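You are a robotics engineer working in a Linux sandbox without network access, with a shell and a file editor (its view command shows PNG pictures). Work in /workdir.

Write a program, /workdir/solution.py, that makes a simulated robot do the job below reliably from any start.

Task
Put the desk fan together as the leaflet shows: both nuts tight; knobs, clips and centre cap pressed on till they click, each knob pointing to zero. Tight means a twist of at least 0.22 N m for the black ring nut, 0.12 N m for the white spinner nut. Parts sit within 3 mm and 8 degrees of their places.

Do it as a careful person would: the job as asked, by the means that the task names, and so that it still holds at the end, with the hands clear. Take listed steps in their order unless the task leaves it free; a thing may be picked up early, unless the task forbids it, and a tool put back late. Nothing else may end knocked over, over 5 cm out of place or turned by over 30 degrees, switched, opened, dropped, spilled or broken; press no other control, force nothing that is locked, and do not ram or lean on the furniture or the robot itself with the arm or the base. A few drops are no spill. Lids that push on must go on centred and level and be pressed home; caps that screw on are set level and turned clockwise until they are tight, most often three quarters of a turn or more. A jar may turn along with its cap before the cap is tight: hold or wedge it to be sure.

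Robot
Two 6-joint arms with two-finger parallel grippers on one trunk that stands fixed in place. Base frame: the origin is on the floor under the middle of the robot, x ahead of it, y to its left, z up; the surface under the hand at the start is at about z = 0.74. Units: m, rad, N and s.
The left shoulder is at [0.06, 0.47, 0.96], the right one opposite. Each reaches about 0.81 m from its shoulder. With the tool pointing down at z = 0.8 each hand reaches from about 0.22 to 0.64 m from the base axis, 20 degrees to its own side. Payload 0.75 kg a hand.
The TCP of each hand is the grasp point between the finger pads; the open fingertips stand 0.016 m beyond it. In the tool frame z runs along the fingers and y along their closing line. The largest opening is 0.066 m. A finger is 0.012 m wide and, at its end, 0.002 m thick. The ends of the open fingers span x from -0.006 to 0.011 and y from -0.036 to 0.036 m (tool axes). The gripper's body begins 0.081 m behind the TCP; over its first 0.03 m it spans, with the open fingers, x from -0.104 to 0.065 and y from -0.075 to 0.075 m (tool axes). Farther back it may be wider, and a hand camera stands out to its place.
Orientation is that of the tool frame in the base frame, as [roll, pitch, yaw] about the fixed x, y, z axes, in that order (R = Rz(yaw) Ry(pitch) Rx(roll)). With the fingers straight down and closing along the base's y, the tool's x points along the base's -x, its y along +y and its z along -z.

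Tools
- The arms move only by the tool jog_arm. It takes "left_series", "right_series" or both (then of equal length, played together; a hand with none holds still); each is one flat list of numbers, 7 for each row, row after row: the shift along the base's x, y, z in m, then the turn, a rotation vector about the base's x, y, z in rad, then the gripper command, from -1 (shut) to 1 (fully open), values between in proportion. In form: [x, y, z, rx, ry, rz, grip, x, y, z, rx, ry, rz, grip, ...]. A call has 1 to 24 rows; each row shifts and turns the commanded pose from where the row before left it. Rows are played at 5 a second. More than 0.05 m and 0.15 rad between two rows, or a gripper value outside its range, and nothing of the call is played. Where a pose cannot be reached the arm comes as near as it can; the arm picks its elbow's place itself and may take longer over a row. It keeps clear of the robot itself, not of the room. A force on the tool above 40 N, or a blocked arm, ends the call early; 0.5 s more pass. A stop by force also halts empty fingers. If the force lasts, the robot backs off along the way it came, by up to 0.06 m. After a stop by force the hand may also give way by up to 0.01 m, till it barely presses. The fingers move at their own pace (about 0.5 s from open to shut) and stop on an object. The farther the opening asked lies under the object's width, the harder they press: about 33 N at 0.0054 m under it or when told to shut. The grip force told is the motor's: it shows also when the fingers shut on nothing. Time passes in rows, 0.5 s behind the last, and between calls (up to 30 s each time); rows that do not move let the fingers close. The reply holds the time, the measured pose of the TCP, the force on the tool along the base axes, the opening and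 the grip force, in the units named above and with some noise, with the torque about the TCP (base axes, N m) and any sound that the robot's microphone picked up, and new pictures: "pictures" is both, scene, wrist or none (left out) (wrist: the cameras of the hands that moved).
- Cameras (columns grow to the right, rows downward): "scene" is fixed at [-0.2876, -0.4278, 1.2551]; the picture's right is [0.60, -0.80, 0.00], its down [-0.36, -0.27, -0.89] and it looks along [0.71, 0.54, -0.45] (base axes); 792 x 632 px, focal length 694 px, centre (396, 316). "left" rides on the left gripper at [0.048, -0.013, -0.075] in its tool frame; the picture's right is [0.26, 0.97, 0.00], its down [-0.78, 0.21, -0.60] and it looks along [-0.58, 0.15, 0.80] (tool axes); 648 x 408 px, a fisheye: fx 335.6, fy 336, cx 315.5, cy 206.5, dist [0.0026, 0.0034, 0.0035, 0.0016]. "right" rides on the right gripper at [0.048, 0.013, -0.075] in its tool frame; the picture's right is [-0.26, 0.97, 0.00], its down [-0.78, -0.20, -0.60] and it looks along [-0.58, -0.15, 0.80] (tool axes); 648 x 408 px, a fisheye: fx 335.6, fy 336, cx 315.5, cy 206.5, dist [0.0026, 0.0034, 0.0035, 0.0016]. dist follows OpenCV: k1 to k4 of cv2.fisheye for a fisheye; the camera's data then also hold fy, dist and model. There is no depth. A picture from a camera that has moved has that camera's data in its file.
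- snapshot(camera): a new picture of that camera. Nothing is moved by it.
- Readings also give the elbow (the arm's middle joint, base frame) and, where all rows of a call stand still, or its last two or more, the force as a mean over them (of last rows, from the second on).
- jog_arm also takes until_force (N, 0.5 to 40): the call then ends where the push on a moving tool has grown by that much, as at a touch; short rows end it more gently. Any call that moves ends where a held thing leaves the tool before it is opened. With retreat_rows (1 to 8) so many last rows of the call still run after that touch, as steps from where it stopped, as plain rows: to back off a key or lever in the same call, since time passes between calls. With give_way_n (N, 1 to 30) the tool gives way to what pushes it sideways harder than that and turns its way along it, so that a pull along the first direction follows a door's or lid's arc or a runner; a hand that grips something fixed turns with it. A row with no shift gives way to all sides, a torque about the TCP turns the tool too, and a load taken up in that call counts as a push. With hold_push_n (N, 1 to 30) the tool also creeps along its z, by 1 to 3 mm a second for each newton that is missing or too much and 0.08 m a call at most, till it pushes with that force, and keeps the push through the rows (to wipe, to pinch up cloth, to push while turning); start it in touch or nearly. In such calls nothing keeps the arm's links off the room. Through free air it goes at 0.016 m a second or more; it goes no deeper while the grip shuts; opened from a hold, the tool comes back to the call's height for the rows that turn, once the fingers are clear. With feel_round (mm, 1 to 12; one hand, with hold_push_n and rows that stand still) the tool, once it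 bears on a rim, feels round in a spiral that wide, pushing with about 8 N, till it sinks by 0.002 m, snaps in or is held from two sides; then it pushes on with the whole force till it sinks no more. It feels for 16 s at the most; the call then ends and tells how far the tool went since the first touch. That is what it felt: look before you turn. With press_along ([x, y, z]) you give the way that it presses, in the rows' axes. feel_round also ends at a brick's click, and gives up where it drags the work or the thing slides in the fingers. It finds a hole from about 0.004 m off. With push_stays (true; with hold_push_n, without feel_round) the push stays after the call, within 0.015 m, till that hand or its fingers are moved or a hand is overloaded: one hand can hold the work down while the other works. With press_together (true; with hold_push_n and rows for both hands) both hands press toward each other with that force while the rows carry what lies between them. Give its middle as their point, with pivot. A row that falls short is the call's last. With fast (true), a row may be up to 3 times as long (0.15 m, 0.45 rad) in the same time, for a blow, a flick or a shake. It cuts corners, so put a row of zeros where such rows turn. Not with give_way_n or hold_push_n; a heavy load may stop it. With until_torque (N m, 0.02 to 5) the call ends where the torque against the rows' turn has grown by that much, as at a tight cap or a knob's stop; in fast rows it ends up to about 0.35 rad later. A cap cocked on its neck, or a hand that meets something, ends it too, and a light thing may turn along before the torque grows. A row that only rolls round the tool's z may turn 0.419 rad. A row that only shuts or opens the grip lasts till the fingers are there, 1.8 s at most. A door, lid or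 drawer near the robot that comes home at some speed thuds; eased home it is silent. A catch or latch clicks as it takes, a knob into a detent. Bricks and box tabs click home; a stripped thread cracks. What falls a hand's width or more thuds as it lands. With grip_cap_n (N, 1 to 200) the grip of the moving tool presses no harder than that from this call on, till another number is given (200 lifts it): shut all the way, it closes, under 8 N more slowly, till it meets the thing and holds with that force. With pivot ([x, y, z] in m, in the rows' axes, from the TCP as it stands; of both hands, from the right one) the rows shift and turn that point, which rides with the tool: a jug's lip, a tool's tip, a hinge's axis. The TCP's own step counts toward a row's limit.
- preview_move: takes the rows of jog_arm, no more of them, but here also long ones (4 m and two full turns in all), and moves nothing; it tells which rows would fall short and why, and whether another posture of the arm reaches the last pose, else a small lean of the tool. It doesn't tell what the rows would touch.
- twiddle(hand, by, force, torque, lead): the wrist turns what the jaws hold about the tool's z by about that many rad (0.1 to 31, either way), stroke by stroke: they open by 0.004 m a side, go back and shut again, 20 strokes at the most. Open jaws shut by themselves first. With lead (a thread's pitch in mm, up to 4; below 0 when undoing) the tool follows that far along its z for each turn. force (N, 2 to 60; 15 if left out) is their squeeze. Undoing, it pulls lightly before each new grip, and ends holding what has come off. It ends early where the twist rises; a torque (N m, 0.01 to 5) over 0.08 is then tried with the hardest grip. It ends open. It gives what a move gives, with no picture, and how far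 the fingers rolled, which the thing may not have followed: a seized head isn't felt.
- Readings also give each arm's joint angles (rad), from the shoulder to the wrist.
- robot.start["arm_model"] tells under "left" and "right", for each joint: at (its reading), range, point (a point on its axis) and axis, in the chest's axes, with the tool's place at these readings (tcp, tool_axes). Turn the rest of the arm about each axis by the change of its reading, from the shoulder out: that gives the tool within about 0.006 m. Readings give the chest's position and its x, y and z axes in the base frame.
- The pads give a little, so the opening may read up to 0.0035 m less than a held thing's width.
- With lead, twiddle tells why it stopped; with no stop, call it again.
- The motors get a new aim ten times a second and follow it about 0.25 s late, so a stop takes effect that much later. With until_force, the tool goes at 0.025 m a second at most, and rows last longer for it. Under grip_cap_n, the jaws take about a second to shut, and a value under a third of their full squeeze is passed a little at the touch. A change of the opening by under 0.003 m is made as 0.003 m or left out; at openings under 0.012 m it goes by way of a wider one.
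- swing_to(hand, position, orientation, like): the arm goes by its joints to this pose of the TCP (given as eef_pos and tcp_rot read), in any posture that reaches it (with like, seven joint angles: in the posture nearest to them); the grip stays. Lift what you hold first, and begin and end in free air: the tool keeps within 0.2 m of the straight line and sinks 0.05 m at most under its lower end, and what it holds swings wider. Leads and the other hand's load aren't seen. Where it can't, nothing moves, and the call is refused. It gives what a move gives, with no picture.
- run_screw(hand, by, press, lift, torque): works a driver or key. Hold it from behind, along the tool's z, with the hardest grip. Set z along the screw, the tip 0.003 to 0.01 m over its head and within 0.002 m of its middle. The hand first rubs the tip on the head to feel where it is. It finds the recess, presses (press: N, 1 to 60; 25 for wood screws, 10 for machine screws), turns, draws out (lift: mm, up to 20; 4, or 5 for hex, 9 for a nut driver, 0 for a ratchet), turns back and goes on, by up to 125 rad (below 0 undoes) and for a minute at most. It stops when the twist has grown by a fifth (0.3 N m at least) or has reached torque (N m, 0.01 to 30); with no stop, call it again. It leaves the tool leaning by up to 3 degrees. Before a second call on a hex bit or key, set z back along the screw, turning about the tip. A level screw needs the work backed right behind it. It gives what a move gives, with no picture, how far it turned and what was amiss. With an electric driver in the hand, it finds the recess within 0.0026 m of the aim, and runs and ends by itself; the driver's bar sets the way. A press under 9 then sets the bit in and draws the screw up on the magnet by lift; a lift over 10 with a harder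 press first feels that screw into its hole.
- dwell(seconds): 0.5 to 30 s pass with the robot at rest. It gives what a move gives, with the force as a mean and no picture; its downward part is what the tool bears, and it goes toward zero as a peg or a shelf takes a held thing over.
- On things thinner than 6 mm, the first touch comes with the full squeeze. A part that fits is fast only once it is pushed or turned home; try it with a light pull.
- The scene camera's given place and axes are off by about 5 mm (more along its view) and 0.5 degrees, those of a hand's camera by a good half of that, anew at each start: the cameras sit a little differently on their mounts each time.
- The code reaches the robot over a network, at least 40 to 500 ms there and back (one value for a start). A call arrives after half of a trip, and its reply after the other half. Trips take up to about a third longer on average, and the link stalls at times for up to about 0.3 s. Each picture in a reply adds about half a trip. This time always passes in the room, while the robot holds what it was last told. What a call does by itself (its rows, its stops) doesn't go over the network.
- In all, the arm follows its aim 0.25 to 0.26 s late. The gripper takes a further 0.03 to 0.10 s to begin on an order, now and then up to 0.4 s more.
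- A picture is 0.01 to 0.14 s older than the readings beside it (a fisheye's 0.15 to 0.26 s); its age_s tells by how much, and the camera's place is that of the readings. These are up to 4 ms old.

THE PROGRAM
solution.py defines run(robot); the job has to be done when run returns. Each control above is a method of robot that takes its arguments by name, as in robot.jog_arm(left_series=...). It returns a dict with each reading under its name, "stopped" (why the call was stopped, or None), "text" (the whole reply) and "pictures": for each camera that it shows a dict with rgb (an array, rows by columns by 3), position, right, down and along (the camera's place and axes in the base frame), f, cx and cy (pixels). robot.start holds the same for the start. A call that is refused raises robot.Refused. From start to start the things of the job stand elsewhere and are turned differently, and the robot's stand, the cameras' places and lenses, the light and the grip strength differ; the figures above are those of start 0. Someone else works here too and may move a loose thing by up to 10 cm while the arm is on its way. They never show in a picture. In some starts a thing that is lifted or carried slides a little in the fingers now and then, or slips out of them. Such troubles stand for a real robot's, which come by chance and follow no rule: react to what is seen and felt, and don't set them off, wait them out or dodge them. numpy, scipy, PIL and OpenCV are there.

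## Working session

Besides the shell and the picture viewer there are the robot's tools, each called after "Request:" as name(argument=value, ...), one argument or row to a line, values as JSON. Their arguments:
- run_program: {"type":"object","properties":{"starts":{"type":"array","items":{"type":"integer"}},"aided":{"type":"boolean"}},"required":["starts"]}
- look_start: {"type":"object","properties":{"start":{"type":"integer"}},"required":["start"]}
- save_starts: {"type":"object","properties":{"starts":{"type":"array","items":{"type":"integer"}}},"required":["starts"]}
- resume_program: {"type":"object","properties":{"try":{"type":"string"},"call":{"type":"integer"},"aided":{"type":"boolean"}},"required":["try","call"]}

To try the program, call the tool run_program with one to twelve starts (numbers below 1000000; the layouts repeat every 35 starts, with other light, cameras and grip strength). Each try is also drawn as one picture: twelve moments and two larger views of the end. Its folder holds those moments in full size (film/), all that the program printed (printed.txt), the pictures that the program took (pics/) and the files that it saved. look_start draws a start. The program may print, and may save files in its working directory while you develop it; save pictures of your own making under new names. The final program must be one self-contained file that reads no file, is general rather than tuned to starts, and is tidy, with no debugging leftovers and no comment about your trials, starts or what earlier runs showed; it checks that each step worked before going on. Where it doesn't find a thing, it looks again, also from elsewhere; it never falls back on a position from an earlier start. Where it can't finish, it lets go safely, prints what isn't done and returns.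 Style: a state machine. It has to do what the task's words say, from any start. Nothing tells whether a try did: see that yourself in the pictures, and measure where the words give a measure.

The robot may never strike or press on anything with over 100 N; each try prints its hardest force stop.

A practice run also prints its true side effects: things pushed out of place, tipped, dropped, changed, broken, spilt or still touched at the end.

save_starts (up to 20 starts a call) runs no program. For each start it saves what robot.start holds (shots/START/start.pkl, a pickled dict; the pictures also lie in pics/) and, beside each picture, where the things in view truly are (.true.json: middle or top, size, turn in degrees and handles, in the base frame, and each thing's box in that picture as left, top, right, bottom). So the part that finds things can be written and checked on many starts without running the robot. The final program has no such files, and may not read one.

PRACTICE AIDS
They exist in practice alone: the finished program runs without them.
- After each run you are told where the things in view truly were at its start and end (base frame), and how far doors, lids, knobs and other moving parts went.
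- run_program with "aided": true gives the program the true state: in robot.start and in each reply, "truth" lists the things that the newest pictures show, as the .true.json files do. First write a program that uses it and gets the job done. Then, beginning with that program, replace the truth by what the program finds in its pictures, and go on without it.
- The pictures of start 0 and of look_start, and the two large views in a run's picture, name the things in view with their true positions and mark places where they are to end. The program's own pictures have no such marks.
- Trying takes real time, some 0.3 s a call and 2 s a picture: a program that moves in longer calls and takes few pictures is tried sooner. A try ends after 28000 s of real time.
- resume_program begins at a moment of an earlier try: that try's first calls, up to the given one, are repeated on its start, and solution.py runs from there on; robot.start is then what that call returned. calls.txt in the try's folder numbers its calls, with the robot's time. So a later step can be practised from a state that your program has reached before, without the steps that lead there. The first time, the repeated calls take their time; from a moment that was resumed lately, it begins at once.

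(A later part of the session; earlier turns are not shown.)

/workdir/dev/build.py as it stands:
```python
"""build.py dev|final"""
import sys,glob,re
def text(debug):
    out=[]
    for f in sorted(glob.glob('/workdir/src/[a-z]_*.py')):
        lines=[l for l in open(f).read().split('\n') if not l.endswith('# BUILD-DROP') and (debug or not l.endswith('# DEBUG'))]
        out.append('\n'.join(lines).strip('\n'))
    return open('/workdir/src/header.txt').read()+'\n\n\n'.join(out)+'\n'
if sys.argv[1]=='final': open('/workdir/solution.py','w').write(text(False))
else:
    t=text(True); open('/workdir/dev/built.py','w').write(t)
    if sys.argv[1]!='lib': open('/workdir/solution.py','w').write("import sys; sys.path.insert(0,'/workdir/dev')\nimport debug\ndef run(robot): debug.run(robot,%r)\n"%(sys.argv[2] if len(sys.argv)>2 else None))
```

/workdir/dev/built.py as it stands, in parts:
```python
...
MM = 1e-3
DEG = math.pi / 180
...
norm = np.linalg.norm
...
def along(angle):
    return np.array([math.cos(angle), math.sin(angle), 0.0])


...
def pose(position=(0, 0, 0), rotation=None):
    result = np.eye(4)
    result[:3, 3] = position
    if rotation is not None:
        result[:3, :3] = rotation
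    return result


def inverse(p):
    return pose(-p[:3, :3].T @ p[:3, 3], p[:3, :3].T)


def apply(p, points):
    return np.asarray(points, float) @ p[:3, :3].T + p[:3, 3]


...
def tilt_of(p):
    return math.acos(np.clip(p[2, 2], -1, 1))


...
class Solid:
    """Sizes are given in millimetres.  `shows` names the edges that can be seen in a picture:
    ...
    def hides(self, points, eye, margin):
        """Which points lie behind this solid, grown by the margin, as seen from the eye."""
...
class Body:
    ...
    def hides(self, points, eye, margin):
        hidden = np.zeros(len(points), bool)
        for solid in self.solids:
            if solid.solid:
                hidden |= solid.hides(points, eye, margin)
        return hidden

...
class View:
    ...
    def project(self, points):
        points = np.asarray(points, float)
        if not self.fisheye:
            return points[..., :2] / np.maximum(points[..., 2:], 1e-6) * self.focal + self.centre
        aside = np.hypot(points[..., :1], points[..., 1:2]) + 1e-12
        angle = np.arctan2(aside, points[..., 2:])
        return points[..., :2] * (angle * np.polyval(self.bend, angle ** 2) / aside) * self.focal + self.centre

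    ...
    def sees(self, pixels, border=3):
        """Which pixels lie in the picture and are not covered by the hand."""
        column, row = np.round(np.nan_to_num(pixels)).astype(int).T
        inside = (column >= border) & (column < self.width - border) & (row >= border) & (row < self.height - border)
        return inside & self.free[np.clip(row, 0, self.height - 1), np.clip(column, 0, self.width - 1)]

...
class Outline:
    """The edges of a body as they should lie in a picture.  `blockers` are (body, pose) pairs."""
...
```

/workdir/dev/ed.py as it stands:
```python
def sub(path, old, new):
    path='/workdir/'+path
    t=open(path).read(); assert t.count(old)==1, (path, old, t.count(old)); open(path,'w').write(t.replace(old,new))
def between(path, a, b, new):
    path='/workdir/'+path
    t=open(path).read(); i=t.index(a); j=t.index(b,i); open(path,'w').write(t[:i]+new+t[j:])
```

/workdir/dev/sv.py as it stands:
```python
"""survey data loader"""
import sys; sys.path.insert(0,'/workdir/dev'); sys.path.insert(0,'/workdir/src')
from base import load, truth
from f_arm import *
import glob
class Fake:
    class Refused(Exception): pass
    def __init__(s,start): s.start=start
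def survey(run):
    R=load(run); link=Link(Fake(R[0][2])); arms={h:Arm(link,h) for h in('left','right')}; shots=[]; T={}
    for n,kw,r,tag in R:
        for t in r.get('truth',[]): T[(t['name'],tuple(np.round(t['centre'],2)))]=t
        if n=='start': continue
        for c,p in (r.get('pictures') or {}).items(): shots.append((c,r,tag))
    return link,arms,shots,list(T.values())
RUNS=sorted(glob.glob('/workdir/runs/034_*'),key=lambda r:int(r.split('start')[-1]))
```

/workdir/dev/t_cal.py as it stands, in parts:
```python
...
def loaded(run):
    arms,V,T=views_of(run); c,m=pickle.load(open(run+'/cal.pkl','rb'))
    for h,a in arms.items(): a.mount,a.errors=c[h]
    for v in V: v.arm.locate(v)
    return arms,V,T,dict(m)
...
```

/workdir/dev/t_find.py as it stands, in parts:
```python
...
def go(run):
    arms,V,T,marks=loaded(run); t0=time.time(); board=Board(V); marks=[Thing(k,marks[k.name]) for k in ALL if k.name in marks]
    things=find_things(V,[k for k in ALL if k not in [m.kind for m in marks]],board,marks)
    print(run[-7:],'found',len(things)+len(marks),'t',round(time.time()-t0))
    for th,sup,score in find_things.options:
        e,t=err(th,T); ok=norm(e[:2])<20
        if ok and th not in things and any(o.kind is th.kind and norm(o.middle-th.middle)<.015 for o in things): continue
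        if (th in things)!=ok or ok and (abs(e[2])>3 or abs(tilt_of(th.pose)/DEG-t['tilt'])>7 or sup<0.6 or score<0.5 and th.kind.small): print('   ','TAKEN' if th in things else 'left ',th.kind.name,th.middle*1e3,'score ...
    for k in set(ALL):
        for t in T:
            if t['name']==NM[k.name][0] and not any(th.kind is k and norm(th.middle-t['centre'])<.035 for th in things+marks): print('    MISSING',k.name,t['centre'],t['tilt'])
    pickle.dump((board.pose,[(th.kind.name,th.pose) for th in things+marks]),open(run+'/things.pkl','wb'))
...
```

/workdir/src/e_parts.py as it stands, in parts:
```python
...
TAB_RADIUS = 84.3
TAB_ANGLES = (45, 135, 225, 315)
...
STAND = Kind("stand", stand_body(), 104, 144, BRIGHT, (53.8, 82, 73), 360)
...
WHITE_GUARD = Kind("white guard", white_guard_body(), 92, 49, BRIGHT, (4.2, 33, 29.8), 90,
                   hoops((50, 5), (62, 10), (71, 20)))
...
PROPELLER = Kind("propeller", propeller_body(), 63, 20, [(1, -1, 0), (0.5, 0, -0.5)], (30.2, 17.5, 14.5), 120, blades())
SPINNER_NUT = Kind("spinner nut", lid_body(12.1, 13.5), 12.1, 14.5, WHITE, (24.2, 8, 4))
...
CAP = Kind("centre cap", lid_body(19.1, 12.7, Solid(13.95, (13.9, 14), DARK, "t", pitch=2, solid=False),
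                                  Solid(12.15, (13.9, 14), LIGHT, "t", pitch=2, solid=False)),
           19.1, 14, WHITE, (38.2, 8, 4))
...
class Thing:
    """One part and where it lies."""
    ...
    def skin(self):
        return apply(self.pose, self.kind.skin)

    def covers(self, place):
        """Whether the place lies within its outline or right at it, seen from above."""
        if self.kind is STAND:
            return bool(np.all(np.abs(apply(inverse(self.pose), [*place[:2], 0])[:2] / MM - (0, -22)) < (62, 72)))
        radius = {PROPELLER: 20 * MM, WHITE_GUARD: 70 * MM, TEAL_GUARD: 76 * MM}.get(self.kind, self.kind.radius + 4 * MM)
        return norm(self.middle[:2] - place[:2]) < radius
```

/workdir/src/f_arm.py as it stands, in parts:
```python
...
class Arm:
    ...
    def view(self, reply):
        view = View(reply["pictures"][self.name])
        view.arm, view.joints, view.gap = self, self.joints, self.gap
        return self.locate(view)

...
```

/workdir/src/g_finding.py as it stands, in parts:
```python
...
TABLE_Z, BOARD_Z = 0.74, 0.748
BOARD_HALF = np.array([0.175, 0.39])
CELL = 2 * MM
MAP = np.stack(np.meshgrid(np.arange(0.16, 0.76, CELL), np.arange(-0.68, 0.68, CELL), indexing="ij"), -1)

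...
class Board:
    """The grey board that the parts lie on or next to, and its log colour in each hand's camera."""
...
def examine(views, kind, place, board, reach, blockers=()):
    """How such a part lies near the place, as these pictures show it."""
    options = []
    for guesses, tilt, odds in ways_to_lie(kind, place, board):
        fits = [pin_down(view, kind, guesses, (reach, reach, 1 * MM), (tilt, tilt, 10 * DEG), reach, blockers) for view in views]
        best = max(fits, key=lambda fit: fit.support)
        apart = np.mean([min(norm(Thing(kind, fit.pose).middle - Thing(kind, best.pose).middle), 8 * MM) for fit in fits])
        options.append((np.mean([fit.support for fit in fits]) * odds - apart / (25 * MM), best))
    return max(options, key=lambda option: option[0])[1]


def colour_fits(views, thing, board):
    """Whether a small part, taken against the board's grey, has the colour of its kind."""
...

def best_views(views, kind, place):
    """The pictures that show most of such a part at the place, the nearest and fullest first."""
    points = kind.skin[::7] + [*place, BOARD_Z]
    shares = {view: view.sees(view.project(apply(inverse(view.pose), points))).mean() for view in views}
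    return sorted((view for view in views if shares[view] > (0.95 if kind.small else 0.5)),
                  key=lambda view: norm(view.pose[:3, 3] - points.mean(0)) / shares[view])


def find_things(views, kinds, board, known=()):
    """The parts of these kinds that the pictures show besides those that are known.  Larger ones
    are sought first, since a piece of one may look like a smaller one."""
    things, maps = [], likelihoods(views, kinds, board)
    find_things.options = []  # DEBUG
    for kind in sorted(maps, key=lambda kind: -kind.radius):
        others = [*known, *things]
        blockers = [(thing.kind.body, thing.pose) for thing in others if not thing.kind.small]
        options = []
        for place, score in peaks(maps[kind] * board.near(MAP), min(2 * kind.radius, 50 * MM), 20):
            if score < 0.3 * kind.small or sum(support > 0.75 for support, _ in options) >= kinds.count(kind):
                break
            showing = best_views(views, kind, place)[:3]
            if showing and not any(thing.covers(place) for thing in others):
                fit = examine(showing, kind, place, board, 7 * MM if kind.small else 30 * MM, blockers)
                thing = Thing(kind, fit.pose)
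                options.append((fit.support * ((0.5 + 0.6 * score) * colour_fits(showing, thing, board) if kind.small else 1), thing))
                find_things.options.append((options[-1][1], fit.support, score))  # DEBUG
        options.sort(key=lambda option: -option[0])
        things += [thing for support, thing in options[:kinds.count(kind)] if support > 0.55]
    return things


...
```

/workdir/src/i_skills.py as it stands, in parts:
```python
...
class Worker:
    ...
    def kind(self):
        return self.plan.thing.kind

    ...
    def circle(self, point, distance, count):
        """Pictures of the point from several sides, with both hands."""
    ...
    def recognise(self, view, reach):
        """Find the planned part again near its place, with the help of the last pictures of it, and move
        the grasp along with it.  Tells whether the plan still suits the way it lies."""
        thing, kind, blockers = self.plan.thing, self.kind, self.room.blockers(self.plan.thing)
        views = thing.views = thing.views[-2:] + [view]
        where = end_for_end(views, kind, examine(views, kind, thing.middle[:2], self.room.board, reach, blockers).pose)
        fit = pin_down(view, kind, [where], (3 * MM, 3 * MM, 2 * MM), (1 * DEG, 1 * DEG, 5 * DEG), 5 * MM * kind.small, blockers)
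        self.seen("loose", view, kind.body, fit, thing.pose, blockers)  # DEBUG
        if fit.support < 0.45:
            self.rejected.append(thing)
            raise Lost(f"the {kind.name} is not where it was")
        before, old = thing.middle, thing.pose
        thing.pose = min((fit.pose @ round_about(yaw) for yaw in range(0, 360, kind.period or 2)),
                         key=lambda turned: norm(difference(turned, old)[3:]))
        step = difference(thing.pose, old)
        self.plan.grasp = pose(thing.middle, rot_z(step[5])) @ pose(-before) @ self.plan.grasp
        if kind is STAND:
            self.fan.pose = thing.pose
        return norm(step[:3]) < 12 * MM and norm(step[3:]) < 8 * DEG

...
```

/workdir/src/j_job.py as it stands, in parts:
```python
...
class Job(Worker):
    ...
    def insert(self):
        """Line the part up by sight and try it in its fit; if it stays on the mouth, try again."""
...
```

```bash
cd /workdir/dev && cut -c1-170 /tmp/f0.txt; cat > t_look.py <<'E'
from t_cal import *
def crops(run,kind,place,n=3):
    arms,V,T,marks=loaded(run); board=Board(V); sh=best_views(V,kind,np.array(place))[:n]; fit=examine(sh,kind,np.array(place),board,.007); out=[]
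    print([ (t['name'],t['centre']) for t in T if norm(np.array(t['centre'])[:2]-place)<.06],fit.support,tilt_of(fit.pose)/DEG)
    for v in sh:
        c=v.project(apply(inverse(v.pose),np.r_[place,.755])); im=(v.smooth>>8).astype(np.uint8)[:,:,::-1]
        M=np.array([[4,0,200-4*c[0]],[0,4,200-4*c[1]]]); w=cv2.warpAffine(im,M,(400,400),flags=cv2.INTER_CUBIC)
        o=Outline(v,kind.body,inverse(v.pose)@fit.pose)
        for x,y in o.pixels@M[:,:2].T+M[:,2]: cv2.circle(w,(int(x),int(y)),1,(0,0,255),-1)
        out.append(w)
    return np.hstack(out+[np.zeros_like(w)]*(n-len(out)))
if __name__=='__main__':
    R='/workdir/runs/034_start'
    cv2.imwrite('/workdir/view/c.jpg',np.vstack([crops(R+'14',SPINNER_NUT,(.615,.2457)),crops(R+'14',SPINNER_NUT,(.405,.2915)),crops(R+'33',SPINNER_NUT,(.443,.159))]))
E
python t_look.py
```

```text
_start0 found 14 t 24
_start4 found 14 t 26
start12 found 14 t 10
start18 found 14 t 10
start25 found 14 t 20
    TAKEN centre cap [ 272.8 -134.9  751. ] score 0.86 sup 0.86 err [-5.2 -6.9 -3.   0. ] tilt 16 22
    TAKEN clip [262.5 -76.2 746. ] score 0.49 sup 0.91 err [-5.5 -5.2  0.   0. ] tilt 90 90
start32 found 14 t 18
[] 0.5934875027602045 90.40488058807122
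[('hub spacer', [0.442, 0.335, 0.752]), ('white spinner nut', [0.408, 0.29, 0.755])] 0.7235018780740357 0.030304636334708635
[('white spinner nut', [0.434, 0.177, 0.755])] 0.8146794817811464 0.0199390578019621
```

View /workdir/view/c.jpg

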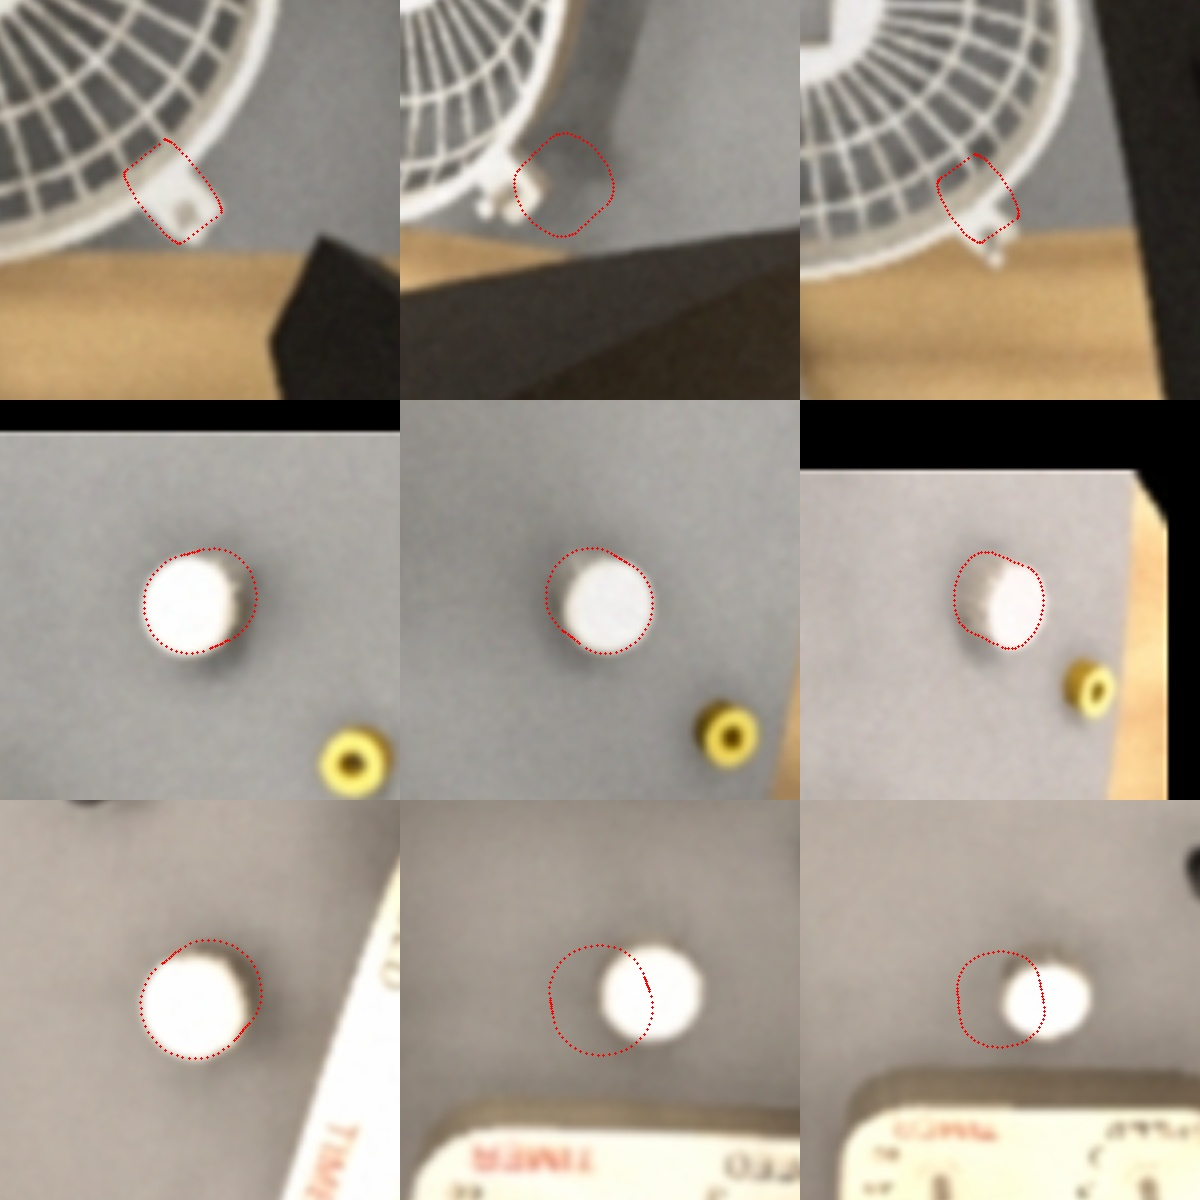

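```bash
cd /workdir && python - <<'E'
import sys; sys.path.insert(0,'dev')
from ed import *
G='src/g_finding.py'; I='src/i_skills.py'
sub(G,'''    """How such a part lies near the place, as these pictures show it."""''','''    """How well these pictures agree on such a part near the place, and the best fit of it."""''')
sub(G,'''    return max(options, key=lambda option: option[0])[1]
''','''    return max(options, key=lambda option: option[0])
''')
between(G,'                fit = examine(showing','        options.sort','''                agreed, fit = examine(showing, kind, place, board, 7 * MM if kind.small else 30 * MM, blockers)
                thing, support = Thing(kind, fit.pose), (fit.support + agreed) / 2
                options.append((support * (0.5 + 0.6 * score) * colour_fits(showing, thing, board) if kind.small else support, thing))
                find_things.options.append((thing, options[-1][0], score))  # DEBUG
''')
sub(G,'sum(support > 0.75 for','sum(support > 0.72 for')
sub(G,'if support > 0.55]','if support > 0.5]')
sub(I,'self.room.board, reach, blockers).pose)','self.room.board, reach, blockers)[1].pose)')
sub('dev/t_find.py',"        if (th in things)!=ok or ok and (abs(e[2])>3 or abs(tilt_of(th.pose)/DEG-t['tilt'])>7 or sup<0.6 or score<0.5 and th.kind.small)","        if (th in things)!=ok or not ok and sup>.4 or ok and (abs(tilt_of(th.pose)/DEG-t['tilt'])>7 or sup<0.65)")
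sub('dev/t_look.py',"board,.007); out","board,.007)[1]; out")
E
cd dev; (OPENBLAS_NUM_THREADS=1 python t_find.py 0 > /tmp/f0.txt 2>&1 &); OPENBLAS_NUM_THREADS=1 python t_find.py 1 2>&1 | cut -c1-170; sleep 25; cut -c1-170 /tmp/f0.txt
```

```text
_start2 found 14 t 22
    left  spinner nut [645.4  54.8 747.1] score 0.53 sup 0.43 err [ 209.4 -121.2   -7.9    0. ] tilt 0 0
    left  clip [492.  -18.4 754.2] score 0.5 sup 0.4 err [213.   -3.4   0.2   0. ] tilt 90 0
_start7 found 14 t 18
    left  spinner nut [623.2 249.  747.1] score 0.58 sup 0.41 err [191.2 -95.   -7.9   0. ] tilt 0 0
start14 found 14 t 18
    left  spinner nut [615.  245.7 759.9] score 0.69 sup 0.59 err [207.  -44.3   4.9   0. ] tilt 90 0
start22 found 14 t 29
    left  centre cap [648.1 588.5 759.1] score 0.62 sup 0.4 err [296.1 895.5   4.1   0. ] tilt 90 0
start30 found 14 t 25
    left  spinner nut [628.3 296.6 754.9] score 0.56 sup 0.56 err [ 226.3 -118.4   -0.1    0. ] tilt 0 0
    TAKEN clip [657.8 -85.9 746.3] score 0.83 sup 0.77 err [4.8 4.1 0.3 0. ] tilt 90 180
start33 found 14 t 18
    TAKEN spinner nut [443.2 159.2 755.2] score 0.68 sup 0.62 err [  9.2 -17.8   0.2   0. ] tilt 0 0
    left  spinner nut [351.5 417.1 752.8] score 0.67 sup 0.43 err [-82.5 240.1  -2.2   0. ] tilt 41 0
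    left  clip [561.3 267.2 754.2] score 0.56 sup 0.45 err [165.3  46.2   0.2   0. ] tilt 90 0
_start0 found 14 t 22
    TAKEN centre cap [ 521.4 -287.   754.8] score 0.7 sup 0.53 err [-2.6 -1.  -0.2  0. ] tilt 0 0
_start4 found 14 t 25
start12 found 14 t 9
    left  spinner nut [541.  623.  751.9] score 0.83 sup 0.44 err [149.  454.   -3.1   0. ] tilt 90 0
start18 found 14 t 10
start25 found 14 t 28
    left  centre cap [642.1 265.8 753.6] score 0.56 sup 0.48 err [364.1 393.8  -0.4   0. ] tilt 23 22
    TAKEN spinner nut [345.2 350.3 755.5] score 0.6 sup 0.59 err [ 1.2 -5.7  0.5  0. ] tilt 0 0
    left  spinner nut [639.  267.5 747.1] score 0.52 sup 0.57 err [295.  -88.5  -7.9   0. ] tilt 0 0
    TAKEN clip [262.5 -76.2 746. ] score 0.49 sup 0.64 err [-5.5 -5.2  0.   0. ] tilt 90 90
start32 found 14 t 25
    TAKEN spinner nut [487.7 445.3 755. ] score 0.87 sup 0.63 err [1.7 0.3 0.  0. ] tilt 0 0
    left  spinner nut [609.7 326.5 759.7] score 0.57 sup 0.41 err [ 123.7 -118.5    4.7    0. ] tilt 90 0
```

```bash
cd /workdir && python - <<'E'
import sys; sys.path.insert(0,'dev')
from ed import *
P='src/e_parts.py'
sub(P,'''        radius = {PROPELLER''','''        tabs = apply(self.pose, [TAB_RADIUS * MM * along(angle * DEG) for angle in TAB_ANGLES])
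        if self.kind is WHITE_GUARD and norm(tabs[:, :2] - place[:2], axis=1).min() < 18 * MM:
            return True
        radius = {PROPELLER''')
E
cd dev; (OPENBLAS_NUM_THREADS=1 python t_find.py 0 14 30 > /tmp/f0.txt 2>&1 &); OPENBLAS_NUM_THREADS=1 python t_find.py 0 25 32 2>&1 | cut -c1-170;  cut -c1-170 /tmp/f0.txt; cd ..; python dev/build.py dev; python -c "import sys; sys.path.insert(0,'dev'); import debug"; python -m pyflakes dev/built.py 2>/dev/null | head
```

```text
start25 found 14 t 28
    left  centre cap [642.1 265.8 753.6] score 0.56 sup 0.48 err [364.1 393.8  -0.4   0. ] tilt 23 22
    TAKEN spinner nut [345.2 350.3 755.5] score 0.6 sup 0.59 err [ 1.2 -5.7  0.5  0. ] tilt 0 0
    left  spinner nut [639.  267.5 747.1] score 0.52 sup 0.57 err [295.  -88.5  -7.9   0. ] tilt 0 0
    TAKEN clip [262.5 -76.2 746. ] score 0.49 sup 0.64 err [-5.5 -5.2  0.   0. ] tilt 90 90
start32 found 14 t 26
    TAKEN spinner nut [487.7 445.3 755. ] score 0.87 sup 0.63 err [1.7 0.3 0.  0. ] tilt 0 0
    left  spinner nut [609.7 326.5 759.7] score 0.57 sup 0.41 err [ 123.7 -118.5    4.7    0. ] tilt 90 0
start14 found 14 t 19
    left  spinner nut [615.  245.7 759.9] score 0.69 sup 0.59 err [207.  -44.3   4.9   0. ] tilt 90 0
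start30 found 14 t 26
    left  spinner nut [628.3 296.6 754.9] score 0.56 sup 0.56 err [ 226.3 -118.4   -0.1    0. ] tilt 0 0
    TAKEN clip [657.8 -85.9 746.3] score 0.83 sup 0.77 err [4.8 4.1 0.3 0. ] tilt 90 180
```

```bash
cd /workdir/dev && python - <<'E'
from t_look import *
R='/workdir/runs/034_start'
for s,p in (('14',(.615,.2457)),('25',(.639,.2675)),('30',(.6283,.2966))):
    arms,V,T,marks=loaded(R+s); g=marks.get('white guard'); print(s,None if g is None else apply(inverse(g),[*p,.748])*1e3)
cv2.imwrite('/workdir/view/c.jpg',np.vstack([crops(R+'25',SPINNER_NUT,(.639,.2675)),crops(R+'30',SPINNER_NUT,(.6283,.2966))]))
E
```

```text
14 [74.6 69.9  0. ]
25 [ 69.9 -71.7   0. ]
30 [86.8 37.8  0. ]
[] 0.5924825478626532 30.04737620043191
[] 0.751919491976931 24.093480928610802
```

View /workdir/view/c.jpg

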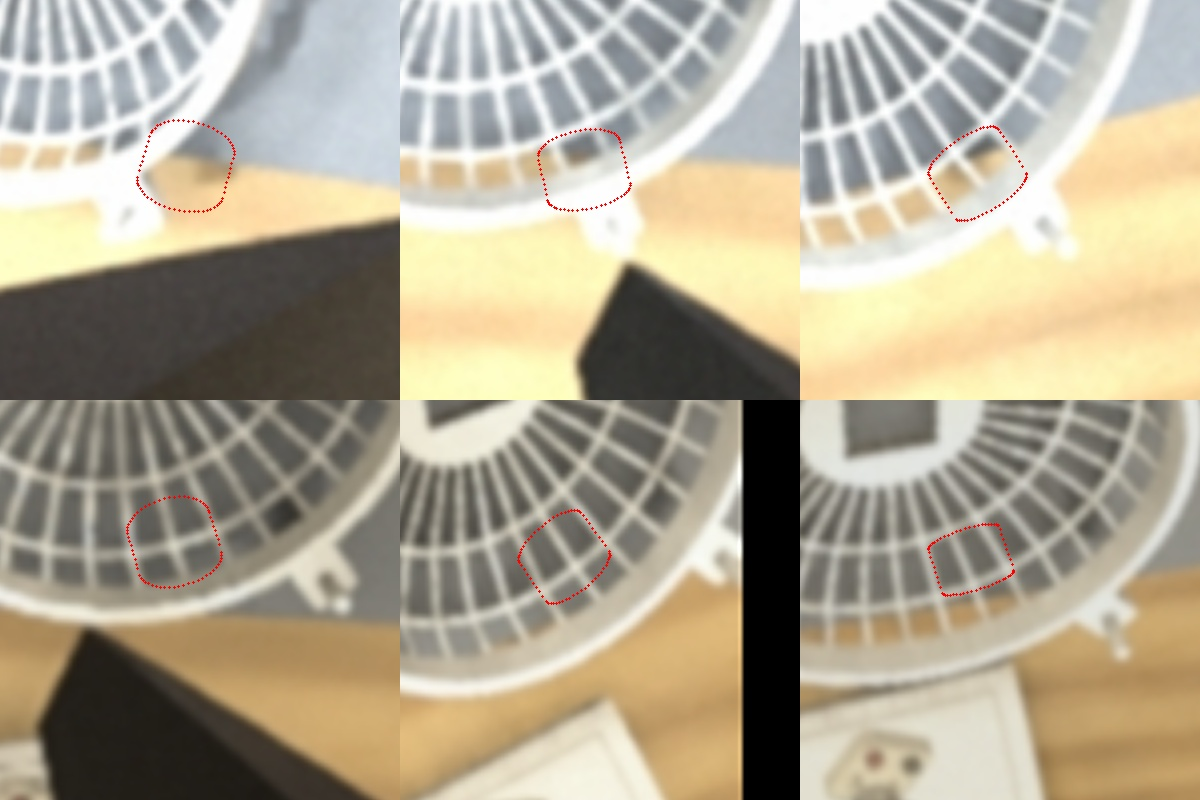

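```bash
cd /workdir && python - <<'E'
import sys; sys.path.insert(0,'dev')
from ed import *
P='src/e_parts.py'; G='src/g_finding.py'
between(P,'        tabs = apply(self.pose','        radius = {PROPELLER','')
between(G,'def best_views(','def find_things(','''def best_views(views, kind, place, others=()):
    """The pictures that show most of such a part at the place, the nearest and fullest first.  The stand
    may hide it, and a white part cannot be told from the white guard before it."""
    def share(view):
        seen = view.sees(view.project(apply(inverse(view.pose), points)))
        for other in others:
            if other.kind is STAND or other.kind is WHITE_GUARD and kind.tint[0, 2] > 1:
                back = inverse(other.pose)
                seen &= ~(STAND.body if other.kind is STAND else BOWL).hides(apply(back, points), apply(back, view.pose[:3, 3]), 0)
        return seen.mean()

    points = kind.skin[::7] + [*place, BOARD_Z]
    shares = {view: share(view) for view in views}
    return sorted((view for view in views if shares[view] > (0.95 if kind.small else 0.5)),
                  key=lambda view: norm(view.pose[:3, 3] - points.mean(0)) / shares[view])


''')
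sub(G,'kind.tint[0, 2] > 1','kind in (SPINNER_NUT, CAP)')
sub(G,'showing = best_views(views, kind, place)[:3]\n            if showing','showing = best_views(views, kind, place, others)[:3]\n            if showing')
sub(G,'CELL = 2 * MM\n','BOWL = Body([Solid(82, (25, 40))])  # the white guard, taken as opaque\nCELL = 2 * MM\n')
E
cd dev; (OPENBLAS_NUM_THREADS=1 python t_find.py 0 > /tmp/f0.txt 2>&1 &); OPENBLAS_NUM_THREADS=1 python t_find.py 1 2>&1 | cut -c1-170; sleep 15; cut -c1-170 /tmp/f0.txt; cd ..; python dev/build.py dev
```

```text
_start2 found 14 t 22
    left  clip [492.  -18.4 754.2] score 0.5 sup 0.4 err [213.   -3.4   0.2   0. ] tilt 90 0
_start7 found 14 t 19
start14 found 14 t 20
start22 found 14 t 30
    left  centre cap [648.1 588.5 759.1] score 0.62 sup 0.4 err [296.1 895.5   4.1   0. ] tilt 90 0
start30 found 14 t 26
    TAKEN clip [657.8 -85.9 746.3] score 0.83 sup 0.77 err [4.8 4.1 0.3 0. ] tilt 90 180
start33 found 14 t 19
    TAKEN spinner nut [443.2 159.2 755.2] score 0.68 sup 0.62 err [  9.2 -17.8   0.2   0. ] tilt 0 0
    left  spinner nut [351.5 417.1 752.8] score 0.67 sup 0.43 err [-82.5 240.1  -2.2   0. ] tilt 41 0
    left  clip [561.3 267.2 754.2] score 0.56 sup 0.45 err [165.3  46.2   0.2   0. ] tilt 90 0
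_start0 found 14 t 21
    TAKEN centre cap [ 521.4 -287.   754.8] score 0.7 sup 0.53 err [-2.6 -1.  -0.2  0. ] tilt 0 0
_start4 found 14 t 25
start12 found 14 t 10
    left  spinner nut [541.  623.  751.9] score 0.83 sup 0.44 err [149.  454.   -3.1   0. ] tilt 90 0
start18 found 14 t 10
start25 found 14 t 27
    TAKEN spinner nut [345.2 350.3 755.5] score 0.6 sup 0.59 err [ 1.2 -5.7  0.5  0. ] tilt 0 0
    TAKEN clip [262.5 -76.2 746. ] score 0.49 sup 0.64 err [-5.5 -5.2  0.   0. ] tilt 90 90
start32 found 14 t 26
    TAKEN spinner nut [487.7 445.3 755. ] score 0.87 sup 0.63 err [1.7 0.3 0.  0. ] tilt 0 0
```

Request:
run_program(
  starts=[108,109,110,111,112,113,114,115],
  aided=true,
)

```text
start 108: the program ran to its end; ended at 2216 s after 885 calls; force stops 1, the hardest at 40 N; side effects: none; picture: runs/046_start108/film.png
truly, at the start (base frame, m): desk fan stand middle [0.483, -0.045, 0.82], turned -89.0 degrees; small white guard middle [0.528, 0.179, 0.772], turned -95.0 degrees; hub spacer middle [0.57, 0.073, 0.752], turned 139.0 degrees; small orange propeller middle [0.341, 0.325, 0.758], turned 91.0 degrees; small teal guard middle [0.512, -0.241, 0.77], turned 71.0 degrees; black speed knob middle [0.332, -0.126, 0.756], turned -89.0 degrees; red timer knob middle [0.606, -0.097, 0.756], turned 147.0 degrees; black ring nut middle [0.557, 0.351, 0.752], turned 141.0 degrees; white spinner nut middle [0.337, 0.062, 0.755], turned -9.0 degrees; rim clip middle [0.484, -0.445, 0.746], turned -95.0 degrees; rim clip middle [0.378, -0.097, 0.754], turned -82.0 degrees; rim clip middle [0.348, -0.401, 0.754], turned -53.0 degrees; rim clip middle [0.388, -0.251, 0.754], turned 28.0 degrees; centre cap middle [0.533, -0.39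, 0.755], turned -10.0 degrees; grey work board middle [0.45, -0.046, 0.744], turned -89.0 degrees
truly, at the end (base frame, m): desk fan stand middle [0.329, -0.011, 0.82], turned -80.0 degrees; small white guard middle [0.351, -0.008, 0.86], turned -79.0 degrees; hub spacer middle [0.351, -0.008, 0.857], turned 107.0 degrees; small orange propeller middle [0.355, -0.011, 0.872], turned -30.0 degrees; small teal guard middle [0.351, -0.008, 0.894], turned 11.0 degrees; black speed knob middle [0.281, 0.013, 0.777], turned -82.0 degrees; red timer knob middle [0.291, -0.05, 0.777], turned -82.0 degrees; black ring nut middle [0.351, -0.008, 0.846], turned -71.0 degrees; white spinner nut middle [0.351, -0.008, 0.89], turned -23.0 degrees; rim clip middle [0.281, 0.039, 0.883], turned -55.0 degrees; rim clip middle [0.398, 0.062, 0.883], turned -88.0 degrees; rim clip middle [0.42, -0.055, 0.883], turned 77.0 degrees; rim clip middle [0.304, -0.077, 0.883], turned 9.0 degrees; centre cap middle [0.351, -0.008, 0.912], turned 61.0 degrees; purple plug middle [0.543, 0.441, 0.746], turned 90.0 degrees; red plug middle [0.543, 0.483, 0.746], turned 90.0 degrees
Setback in step 'inspect': the ring nut is not in its place
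Setback in step 'screw': stopped in row 3 (left hand): the force on the tool passed its limit at 40 N (the rea
The fan is put together.

start 109: the program ran to its end; ended at 1736 s after 786 calls; force stops 0; side effects: none; picture: runs/046_start109/film.png
truly, at the start (base frame, m): desk fan stand middle [0.544, 0.137, 0.82], turned -18.0 degrees; small white guard middle [0.532, 0.355, 0.772], turned -90.0 degrees; hub spacer middle [0.401, 0.232, 0.752], turned -88.0 degrees; small orange propeller middle [0.359, 0.343, 0.758], turned 171.0 degrees; small teal guard middle [0.555, -0.103, 0.77], turned -3.0 degrees; black speed knob middle [0.271, 0.127, 0.754], turned -20.0 degrees; red timer knob middle [0.367, -0.217, 0.756], turned 28.0 degrees; black ring nut middle [0.321, 0.485, 0.753], turned 98.0 degrees; white spinner nut middle [0.383, 0.528, 0.755], turned 14.0 degrees; rim clip middle [0.355, 0.014, 0.754], turned -15.0 degrees; rim clip middle [0.423, 0.199, 0.754], turned 50.0 degrees; rim clip middle [0.445, -0.031, 0.754], turned -76.0 degrees; rim clip middle [0.374, -0.103, 0.754], turned -81.0 degrees; centre cap middle [0.325, -0.04, 0.755], turned 94.0 degrees; grey work board middle [0.452, 0.15, 0.744], turned -90.0 degrees
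truly, at the end (base frame, m): desk fan stand middle [0.325, -0.006, 0.82], turned -83.0 degrees; small white guard middle [0.347, -0.003, 0.86], turned -172.0 degrees; hub spacer middle [0.346, -0.003, 0.857], turned -134.0 degrees; small orange propeller middle [0.341, -0.005, 0.872], turned -156.0 degrees; small teal guard middle [0.347, -0.003, 0.894], turned 8.0 degrees; black speed knob middle [0.277, 0.021, 0.777], turned -84.0 degrees; red timer knob middle [0.285, -0.043, 0.777], turned -83.0 degrees; black ring nut middle [0.347, -0.003, 0.846], turned -170.0 degrees; white spinner nut middle [0.347, -0.003, 0.89], turned 90.0 degrees; rim clip middle [0.413, -0.054, 0.883], turned 133.0 degrees; rim clip middle [0.28, 0.048, 0.883], turned 38.0 degrees; rim clip middle [0.296, -0.07, 0.883], turned 79.0 degrees; centre cap middle [0.347, -0.003, 0.912], turned 79.0 degrees; grey work board middle [0.452, 0.15, 0.744], turned -90.0 degrees; purple plug middle [0.543, 0.641, 0.746], turned 90.0 degrees
The fan is put together.

start 110: the program ran to its end; ended at 1799 s after 865 calls; force stops 0; side effects: none; picture: runs/046_start110/film.png
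truly, at the start (base frame, m): desk fan stand middle [0.517, 0.145, 0.82], turned -90.0 degrees; small white guard middle [0.524, 0.364, 0.772], turned -90.0 degrees; hub spacer middle [0.395, 0.507, 0.752], turned -23.0 degrees; small orange propeller middle [0.317, 0.348, 0.758], turned 41.0 degrees; small teal guard middle [0.54, -0.022, 0.77], turned -7.0 degrees; black speed knob middle [0.317, 0.501, 0.756], turned -175.0 degrees; red timer knob middle [0.348, 0.111, 0.756], turned -164.0 degrees; black ring nut middle [0.484, 0.552, 0.75], turned -152.0 degrees; white spinner nut middle [0.369, 0.224, 0.755], turned -75.0 degrees; rim clip middle [0.259, 0.183, 0.746], turned -165.0 degrees; rim clip middle [0.45, -0.128, 0.754], turned 179.0 degrees; rim clip middle [0.349, -0.11, 0.754], turned 149.0 degrees; rim clip middle [0.265, -0.11, 0.746], turned -141.0 degrees; centre cap middle [0.521, -0.19, 0.755], turned 130.0 degrees; grey work board middle [0.452, 0.15, 0.744], turned -90.0 degrees
truly, at the end (base frame, m): desk fan stand middle [0.332, 0.001, 0.82], turned -88.0 degrees; small white guard middle [0.354, 0.003, 0.86], turned -178.0 degrees; small orange propeller middle [0.351, 0.007, 0.872], turned 123.0 degrees; small teal guard middle [0.354, 0.002, 0.894], turned 3.0 degrees; black speed knob middle [0.286, 0.031, 0.777], turned -89.0 degrees; red timer knob middle [0.289, -0.033, 0.777], turned -89.0 degrees; black ring nut middle [0.354, 0.002, 0.846], turned 96.0 degrees; white spinner nut middle [0.354, 0.002, 0.89], turned 48.0 degrees; rim clip middle [0.292, 0.059, 0.883], turned -144.0 degrees; rim clip middle [0.416, -0.054, 0.883], turned -168.0 degrees; rim clip middle [0.297, -0.059, 0.883], turned -47.0 degrees; rim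 clip middle [0.411, 0.065, 0.883], turned -148.0 degrees; centre cap middle [0.354, 0.002, 0.912], turned -177.0 degrees; grey work board middle [0.452, 0.149, 0.744], turned -90.0 degrees; purple plug middle [0.543, 0.641, 0.746], turned 90.0 degrees
Setback in step 'insert': the clip does not show between the fingers
Setback in step 'insert': the clip does not show between the fingers
The fan is put together.

start 111: the program ran to its end; ended at 2082 s after 718 calls; force stops 0; side effects: none; picture: runs/046_start111/film.png
truly, at the start (base frame, m): desk fan stand middle [0.492, -0.049, 0.82], turned -91.0 degrees; small white guard middle [0.542, 0.155, 0.772], turned -91.0 degrees; hub spacer middle [0.426, 0.326, 0.752], turned 75.0 degrees; small orange propeller middle [0.327, 0.261, 0.758], turned 108.0 degrees; small teal guard middle [0.563, -0.27, 0.77], turned -173.0 degrees; black speed knob middle [0.48, 0.294, 0.756], turned 123.0 degrees; red timer knob middle [0.285, -0.076, 0.756], turned 144.0 degrees; black ring nut middle [0.606, 0.272, 0.753], turned -59.0 degrees; white spinner nut middle [0.431, 0.081, 0.755], turned -10.0 degrees; rim clip middle [0.495, -0.133, 0.754], turned -69.0 degrees; rim clip middle [0.375, 0.072, 0.754], turned 71.0 degrees; rim clip middle [0.596, -0.084, 0.754], turned 58.0 degrees; rim clip middle [0.338, -0.243, 0.754], turned -108.0 degrees; centre cap middle [0.408, -0.303, 0.755], turned -9.0 degrees; grey work board middle [0.459, -0.049, 0.744], turned -91.0 degrees
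truly, at the end (base frame, m): desk fan stand middle [0.337, -0.011, 0.82], turned -80.0 degrees; small white guard middle [0.358, -0.007, 0.86], turned -81.0 degrees; hub spacer middle [0.359, -0.007, 0.857], turned -9.0 degrees; small orange propeller middle [0.354, -0.009, 0.872], turned -155.0 degrees; small teal guard middle [0.562, -0.27, 0.77], turned -173.0 degrees; black speed knob middle [0.288, 0.014, 0.777], turned -80.0 degrees; red timer knob middle [0.299, -0.049, 0.777], turned -81.0 degrees; black ring nut middle [0.358, -0.007, 0.846], turned 112.0 degrees; white spinner nut middle [0.334, 0.015, 0.853], turned -25.0 degrees; rim clip middle [0.494, -0.133, 0.754], turned -69.0 degrees; rim clip middle [0.374, 0.136, 0.754], turned -47.0 degrees; rim clip middle [0.596, -0.084, 0.754], turned 58.0 degrees; rim clip middle [0.338, -0.243, 0.754], turned -108.0 degrees; centre cap middle [0.408, -0.303, 0.755], turned -9.0 degrees; purple plug middle [0.543, 0.441, 0.746], turned 90.0 degrees; red plug middle [0.543, 0.483, 0.746], turned 90.0 degrees
Setback in step 'inspect': the spinner nut is not in its place
Setback in step 'inspect': the spinner nut is not in its place
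Setback in step 'inspect': the spinner nut is not in its place
Setback in step 'inspect': the spinner nut is not in its place
Setback in step 'inspect': the spinner nut is not in its place
Setback in step 'inspect': the spinner nut is not in its place
Setback in step 'inspect': the spinner nut is not in its place
Setback in step 'inspect': the spinner nut is not in its place
Setback in step 'inspect': the spinner nut is not in its place
Not done: spinner nut, teal guard, clip, clip, clip, clip, centre cap

start 112: the program ran to its end; ended at 1724 s after 741 calls; force stops 0; side effects: none; picture: runs/046_start112/film.png
truly, at the start (base frame, m): desk fan stand middle [0.389, -0.029, 0.82], turned -77.0 degrees; small white guard middle [0.56, 0.174, 0.772], turned -78.0 degrees; hub spacer middle [0.505, -0.031, 0.752], turned 63.0 degrees; small orange propeller middle [0.356, 0.171, 0.758], turned -90.0 degrees; small teal guard middle [0.479, -0.233, 0.77], turned 3.0 degrees; black speed knob middle [0.308, 0.354, 0.753], turned 61.0 degrees; red timer knob middle [0.384, 0.083, 0.756], turned 82.0 degrees; black ring nut middle [0.553, 0.338, 0.753], turned 46.0 degrees; white spinner nut middle [0.432, 0.344, 0.755], turned 139.0 degrees; rim clip middle [0.55, -0.335, 0.754], turned -104.0 degrees; rim clip middle [0.349, -0.237, 0.754], turned 76.0 degrees; rim clip middle [0.395, -0.443, 0.746], turned 27.0 degrees; rim clip middle [0.272, -0.313, 0.754], turned 94.0 degrees; centre cap middle [0.321, -0.298, 0.755], turned -138.0 degrees; grey work board middle [0.447, -0.043, 0.744], turned -90.0 degrees
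truly, at the end (base frame, m): desk fan stand middle [0.337, -0.022, 0.82], turned -76.0 degrees; small white guard middle [0.358, -0.016, 0.86], turned -76.0 degrees; hub spacer middle [0.358, -0.016, 0.857], turned -179.0 degrees; small orange propeller middle [0.353, -0.019, 0.872], turned -156.0 degrees; small teal guard middle [0.359, -0.016, 0.894], turned -76.0 degrees; black speed knob middle [0.286, -0.002, 0.777], turned -75.0 degrees; red timer knob middle [0.302, -0.064, 0.777], turned -74.0 degrees; black ring nut middle [0.358, -0.016, 0.846], turned -118.0 degrees; white spinner nut middle [0.358, -0.016, 0.89], turned -100.0 degrees; rim clip middle [0.316, -0.088, 0.883], turned -57.0 degrees; rim clip middle [0.286, 0.027, 0.883], turned 7.0 degrees; rim clip middle [0.431, -0.059, 0.883], turned 87.0 degrees; rim clip middle [0.401, 0.056, 0.883], turned 7.0 degrees; centre cap middle [0.359, -0.016, 0.912], turned -113.0 degrees; purple plug middle [0.543, 0.441, 0.746], turned 90.0 degrees
Setback in step 'approach': the spacer is not where it was
The fan is put together.

start 113: the program ran to its end; ended at 1932 s after 863 calls; force stops 0; side effects: none; picture: runs/046_start113/film.png
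truly, at the start (base frame, m): desk fan stand middle [0.485, 0.15, 0.82], turned -90.0 degrees; small white guard middle [0.485, 0.361, 0.772], turned -2.0 degrees; hub spacer middle [0.284, 0.447, 0.752], turned -20.0 degrees; small orange propeller middle [0.313, 0.278, 0.758], turned 116.0 degrees; small teal guard middle [0.571, -0.021, 0.77], turned 172.0 degrees; black speed knob middle [0.435, -0.05, 0.756], turned -20.0 degrees; red timer knob middle [0.612, 0.163, 0.756], turned 65.0 degrees; black ring nut middle [0.323, 0.548, 0.751], turned -157.0 degrees; white spinner nut middle [0.434, 0.504, 0.755], turned 30.0 degrees; rim clip middle [0.466, -0.23, 0.754], turned -157.0 degrees; rim clip middle [0.462, -0.136, 0.754], turned -152.0 degrees; rim clip middle [0.297, 0.015, 0.754], turned -56.0 degrees; centre cap middle [0.401, 0.013, 0.755], turned 51.0 degrees; grey work board middle [0.452, 0.15, 0.744], turned -90.0 degrees
truly, at the end (base frame, m): desk fan stand middle [0.331, 0.0, 0.82], turned -96.0 degrees; small white guard middle [0.352, -0.002, 0.86], turned -96.0 degrees; hub spacer middle [0.353, -0.002, 0.857], turned -165.0 degrees; small orange propeller middle [0.353, 0.004, 0.872], turned 92.0 degrees; small teal guard middle [0.352, -0.002, 0.894], turned -96.0 degrees; black speed knob middle [0.29, 0.037, 0.777], turned -95.0 degrees; red timer knob middle [0.284, -0.027, 0.777], turned -94.0 degrees; black ring nut middle [0.353, -0.002, 0.846], turned 12.0 degrees; white spinner nut middle [0.353, -0.002, 0.89], turned 133.0 degrees; rim clip middle [0.405, -0.067, 0.883], turned -112.0 degrees; rim clip middle [0.418, 0.051, 0.883], turned 162.0 degrees; rim clip middle [0.287, -0.054, 0.883], turned -154.0 degrees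; rim clip middle [0.3, 0.064, 0.883], turned -70.0 degrees; centre cap middle [0.352, -0.002, 0.912], turned -30.0 degrees; grey work board middle [0.452, 0.15, 0.744], turned -90.0 degrees; purple plug middle [0.543, 0.641, 0.746], turned 90.0 degrees
The fan is put together.

start 114: the program ran to its end; ended at 1996 s after 806 calls; force stops 1, the hardest at 40 N; side effects: none; picture: runs/046_start114/film.png
truly, at the start (base frame, m): desk fan stand middle [0.556, -0.02, 0.82], turned -108.0 degrees; small white guard middle [0.532, 0.155, 0.772], turned -90.0 degrees; hub spacer middle [0.571, 0.355, 0.744], turned 66.0 degrees; small orange propeller middle [0.36, 0.164, 0.758], turned -90.0 degrees; small teal guard middle [0.532, -0.255, 0.77], turned -90.0 degrees; black speed knob middle [0.362, 0.072, 0.756], turned -5.0 degrees; red timer knob middle [0.281, -0.089, 0.756], turned 140.0 degrees; black ring nut middle [0.639, 0.287, 0.75], turned -29.0 degrees; white spinner nut middle [0.337, 0.01, 0.755], turned 93.0 degrees; rim clip middle [0.372, -0.409, 0.754], turned -150.0 degrees; rim clip middle [0.405, -0.031, 0.754], turned -46.0 degrees; rim clip middle [0.286, -0.134, 0.754], turned -97.0 degrees; rim clip middle [0.293, -0.213, 0.754], turned 166.0 degrees; centre cap middle [0.535, -0.373, 0.755], turned 9.0 degrees; grey work board middle [0.452, -0.05, 0.744], turned -90.0 degrees
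truly, at the end (base frame, m): desk fan stand middle [0.336, -0.003, 0.82], turned -90.0 degrees; small white guard middle [0.359, -0.004, 0.86], turned -90.0 degrees; small orange propeller middle [0.363, 0.0, 0.872], turned 39.0 degrees; small teal guard middle [0.358, -0.004, 0.894], turned -90.0 degrees; black speed knob middle [0.292, 0.028, 0.777], turned -92.0 degrees; red timer knob middle [0.292, -0.036, 0.777], turned -93.0 degrees; black ring nut middle [0.358, -0.003, 0.846], turned 84.0 degrees; white spinner nut middle [0.358, -0.003, 0.89], turned -122.0 degrees; rim clip middle [0.299, 0.055, 0.883], turned 67.0 degrees; rim clip middle [0.418, -0.063, 0.883], turned 72.0 degrees; rim clip middle [0.418, 0.056, 0.883], turned -165.0 degrees; rim clip middle [0.3, -0.063, 0.883], turned 159.0 degrees; centre cap middle [0.358, -0.004, 0.912], turned -2.0 degrees; purple plug middle [0.543, 0.441, 0.746], turned 90.0 degrees; red plug middle [0.543, 0.483, 0.746], turned 90.0 degrees; white plug middle [0.543, 0.525, 0.746], turned 90.0 degrees
Setback in step 'approach': the timer knob is not where it was
Setback in step 'take': stopped in row 2 (left hand): the force on the tool passed its limit at 40 N (the read
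The fan is put together.

start 115: the program ran to its end; ended at 1890 s after 613 calls; force stops 1, the hardest at 40 N; side effects: none; picture: runs/046_start115/film.png
truly, at the start (base frame, m): desk fan stand middle [0.55, -0.071, 0.82], turned -105.0 degrees; small white guard middle [0.555, 0.105, 0.772], turned -94.0 degrees; hub spacer middle [0.437, 0.27, 0.752], turned -122.0 degrees; small orange propeller middle [0.315, 0.199, 0.758], turned 175.0 degrees; small teal guard middle [0.54, -0.294, 0.77], turned 75.0 degrees; black speed knob middle [0.373, 0.327, 0.756], turned -169.0 degrees; red timer knob middle [0.407, 0.044, 0.756], turned -35.0 degrees; black ring nut middle [0.454, 0.35, 0.751], turned -124.0 degrees; white spinner nut middle [0.262, 0.021, 0.747], turned 165.0 degrees; rim clip middle [0.332, 0.013, 0.754], turned 62.0 degrees; rim clip middle [0.318, -0.289, 0.754], turned 131.0 degrees; rim clip middle [0.348, -0.26, 0.754], turned 106.0 degrees; rim clip middle [0.42, -0.118, 0.754], turned -21.0 degrees; centre cap middle [0.366, -0.084, 0.755], turned -16.0 degrees; grey work board middle [0.453, -0.048, 0.744], turned -89.0 degrees
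truly, at the end (base frame, m): desk fan stand middle [0.33, -0.004, 0.82], turned -92.0 degrees; small white guard middle [0.353, -0.005, 0.86], turned -92.0 degrees; hub spacer middle [0.437, 0.27, 0.752], turned -122.0 degrees; small orange propeller middle [0.314, 0.199, 0.758], turned 175.0 degrees; small teal guard middle [0.54, -0.293, 0.77], turned 75.0 degrees; black speed knob middle [0.288, 0.03, 0.777], turned -90.0 degrees; red timer knob middle [0.285, -0.034, 0.777], turned -89.0 degrees; black ring nut middle [0.352, -0.005, 0.847], turned 170.0 degrees; white spinner nut middle [0.421, -0.203, 0.755], turned -166.0 degrees; rim clip middle [0.422, 0.209, 0.754], turned 99.0 degrees; rim clip middle [0.318, -0.289, 0.754], turned 131.0 degrees; rim clip middle [0.348, -0.26, 0.754], turned 106.0 degrees; rim clip middle [0.42, -0.117, 0.754], turned -21.0 degrees; centre cap middle [0.328, -0.154, 0.755], turned -36.0 degrees; purple plug middle [0.543, 0.441, 0.746], turned 90.0 degrees; red plug middle [0.543, 0.483, 0.746], turned 90.0 degrees
Setback in step 'screw': stopped in row 2 (left hand): the force on the tool passed its limit at 40 N (the rea
Setback in step 'survey': the fan is not in sight
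Setback in step 'survey': the fan is not in sight
Setback in step 'survey': the fan is not in sight
Setback in step 'survey': the fan is not in sight
Setback in step 'survey': the fan is not in sight
Setback in step 'survey': the fan is not in sight
Setback in step 'survey': the fan is not in sight
Setback in step 'survey': the fan is not in sight
Not done: ring nut, spacer, propeller, spinner nut, teal guard, clip, clip, clip, clip, centre cap
```

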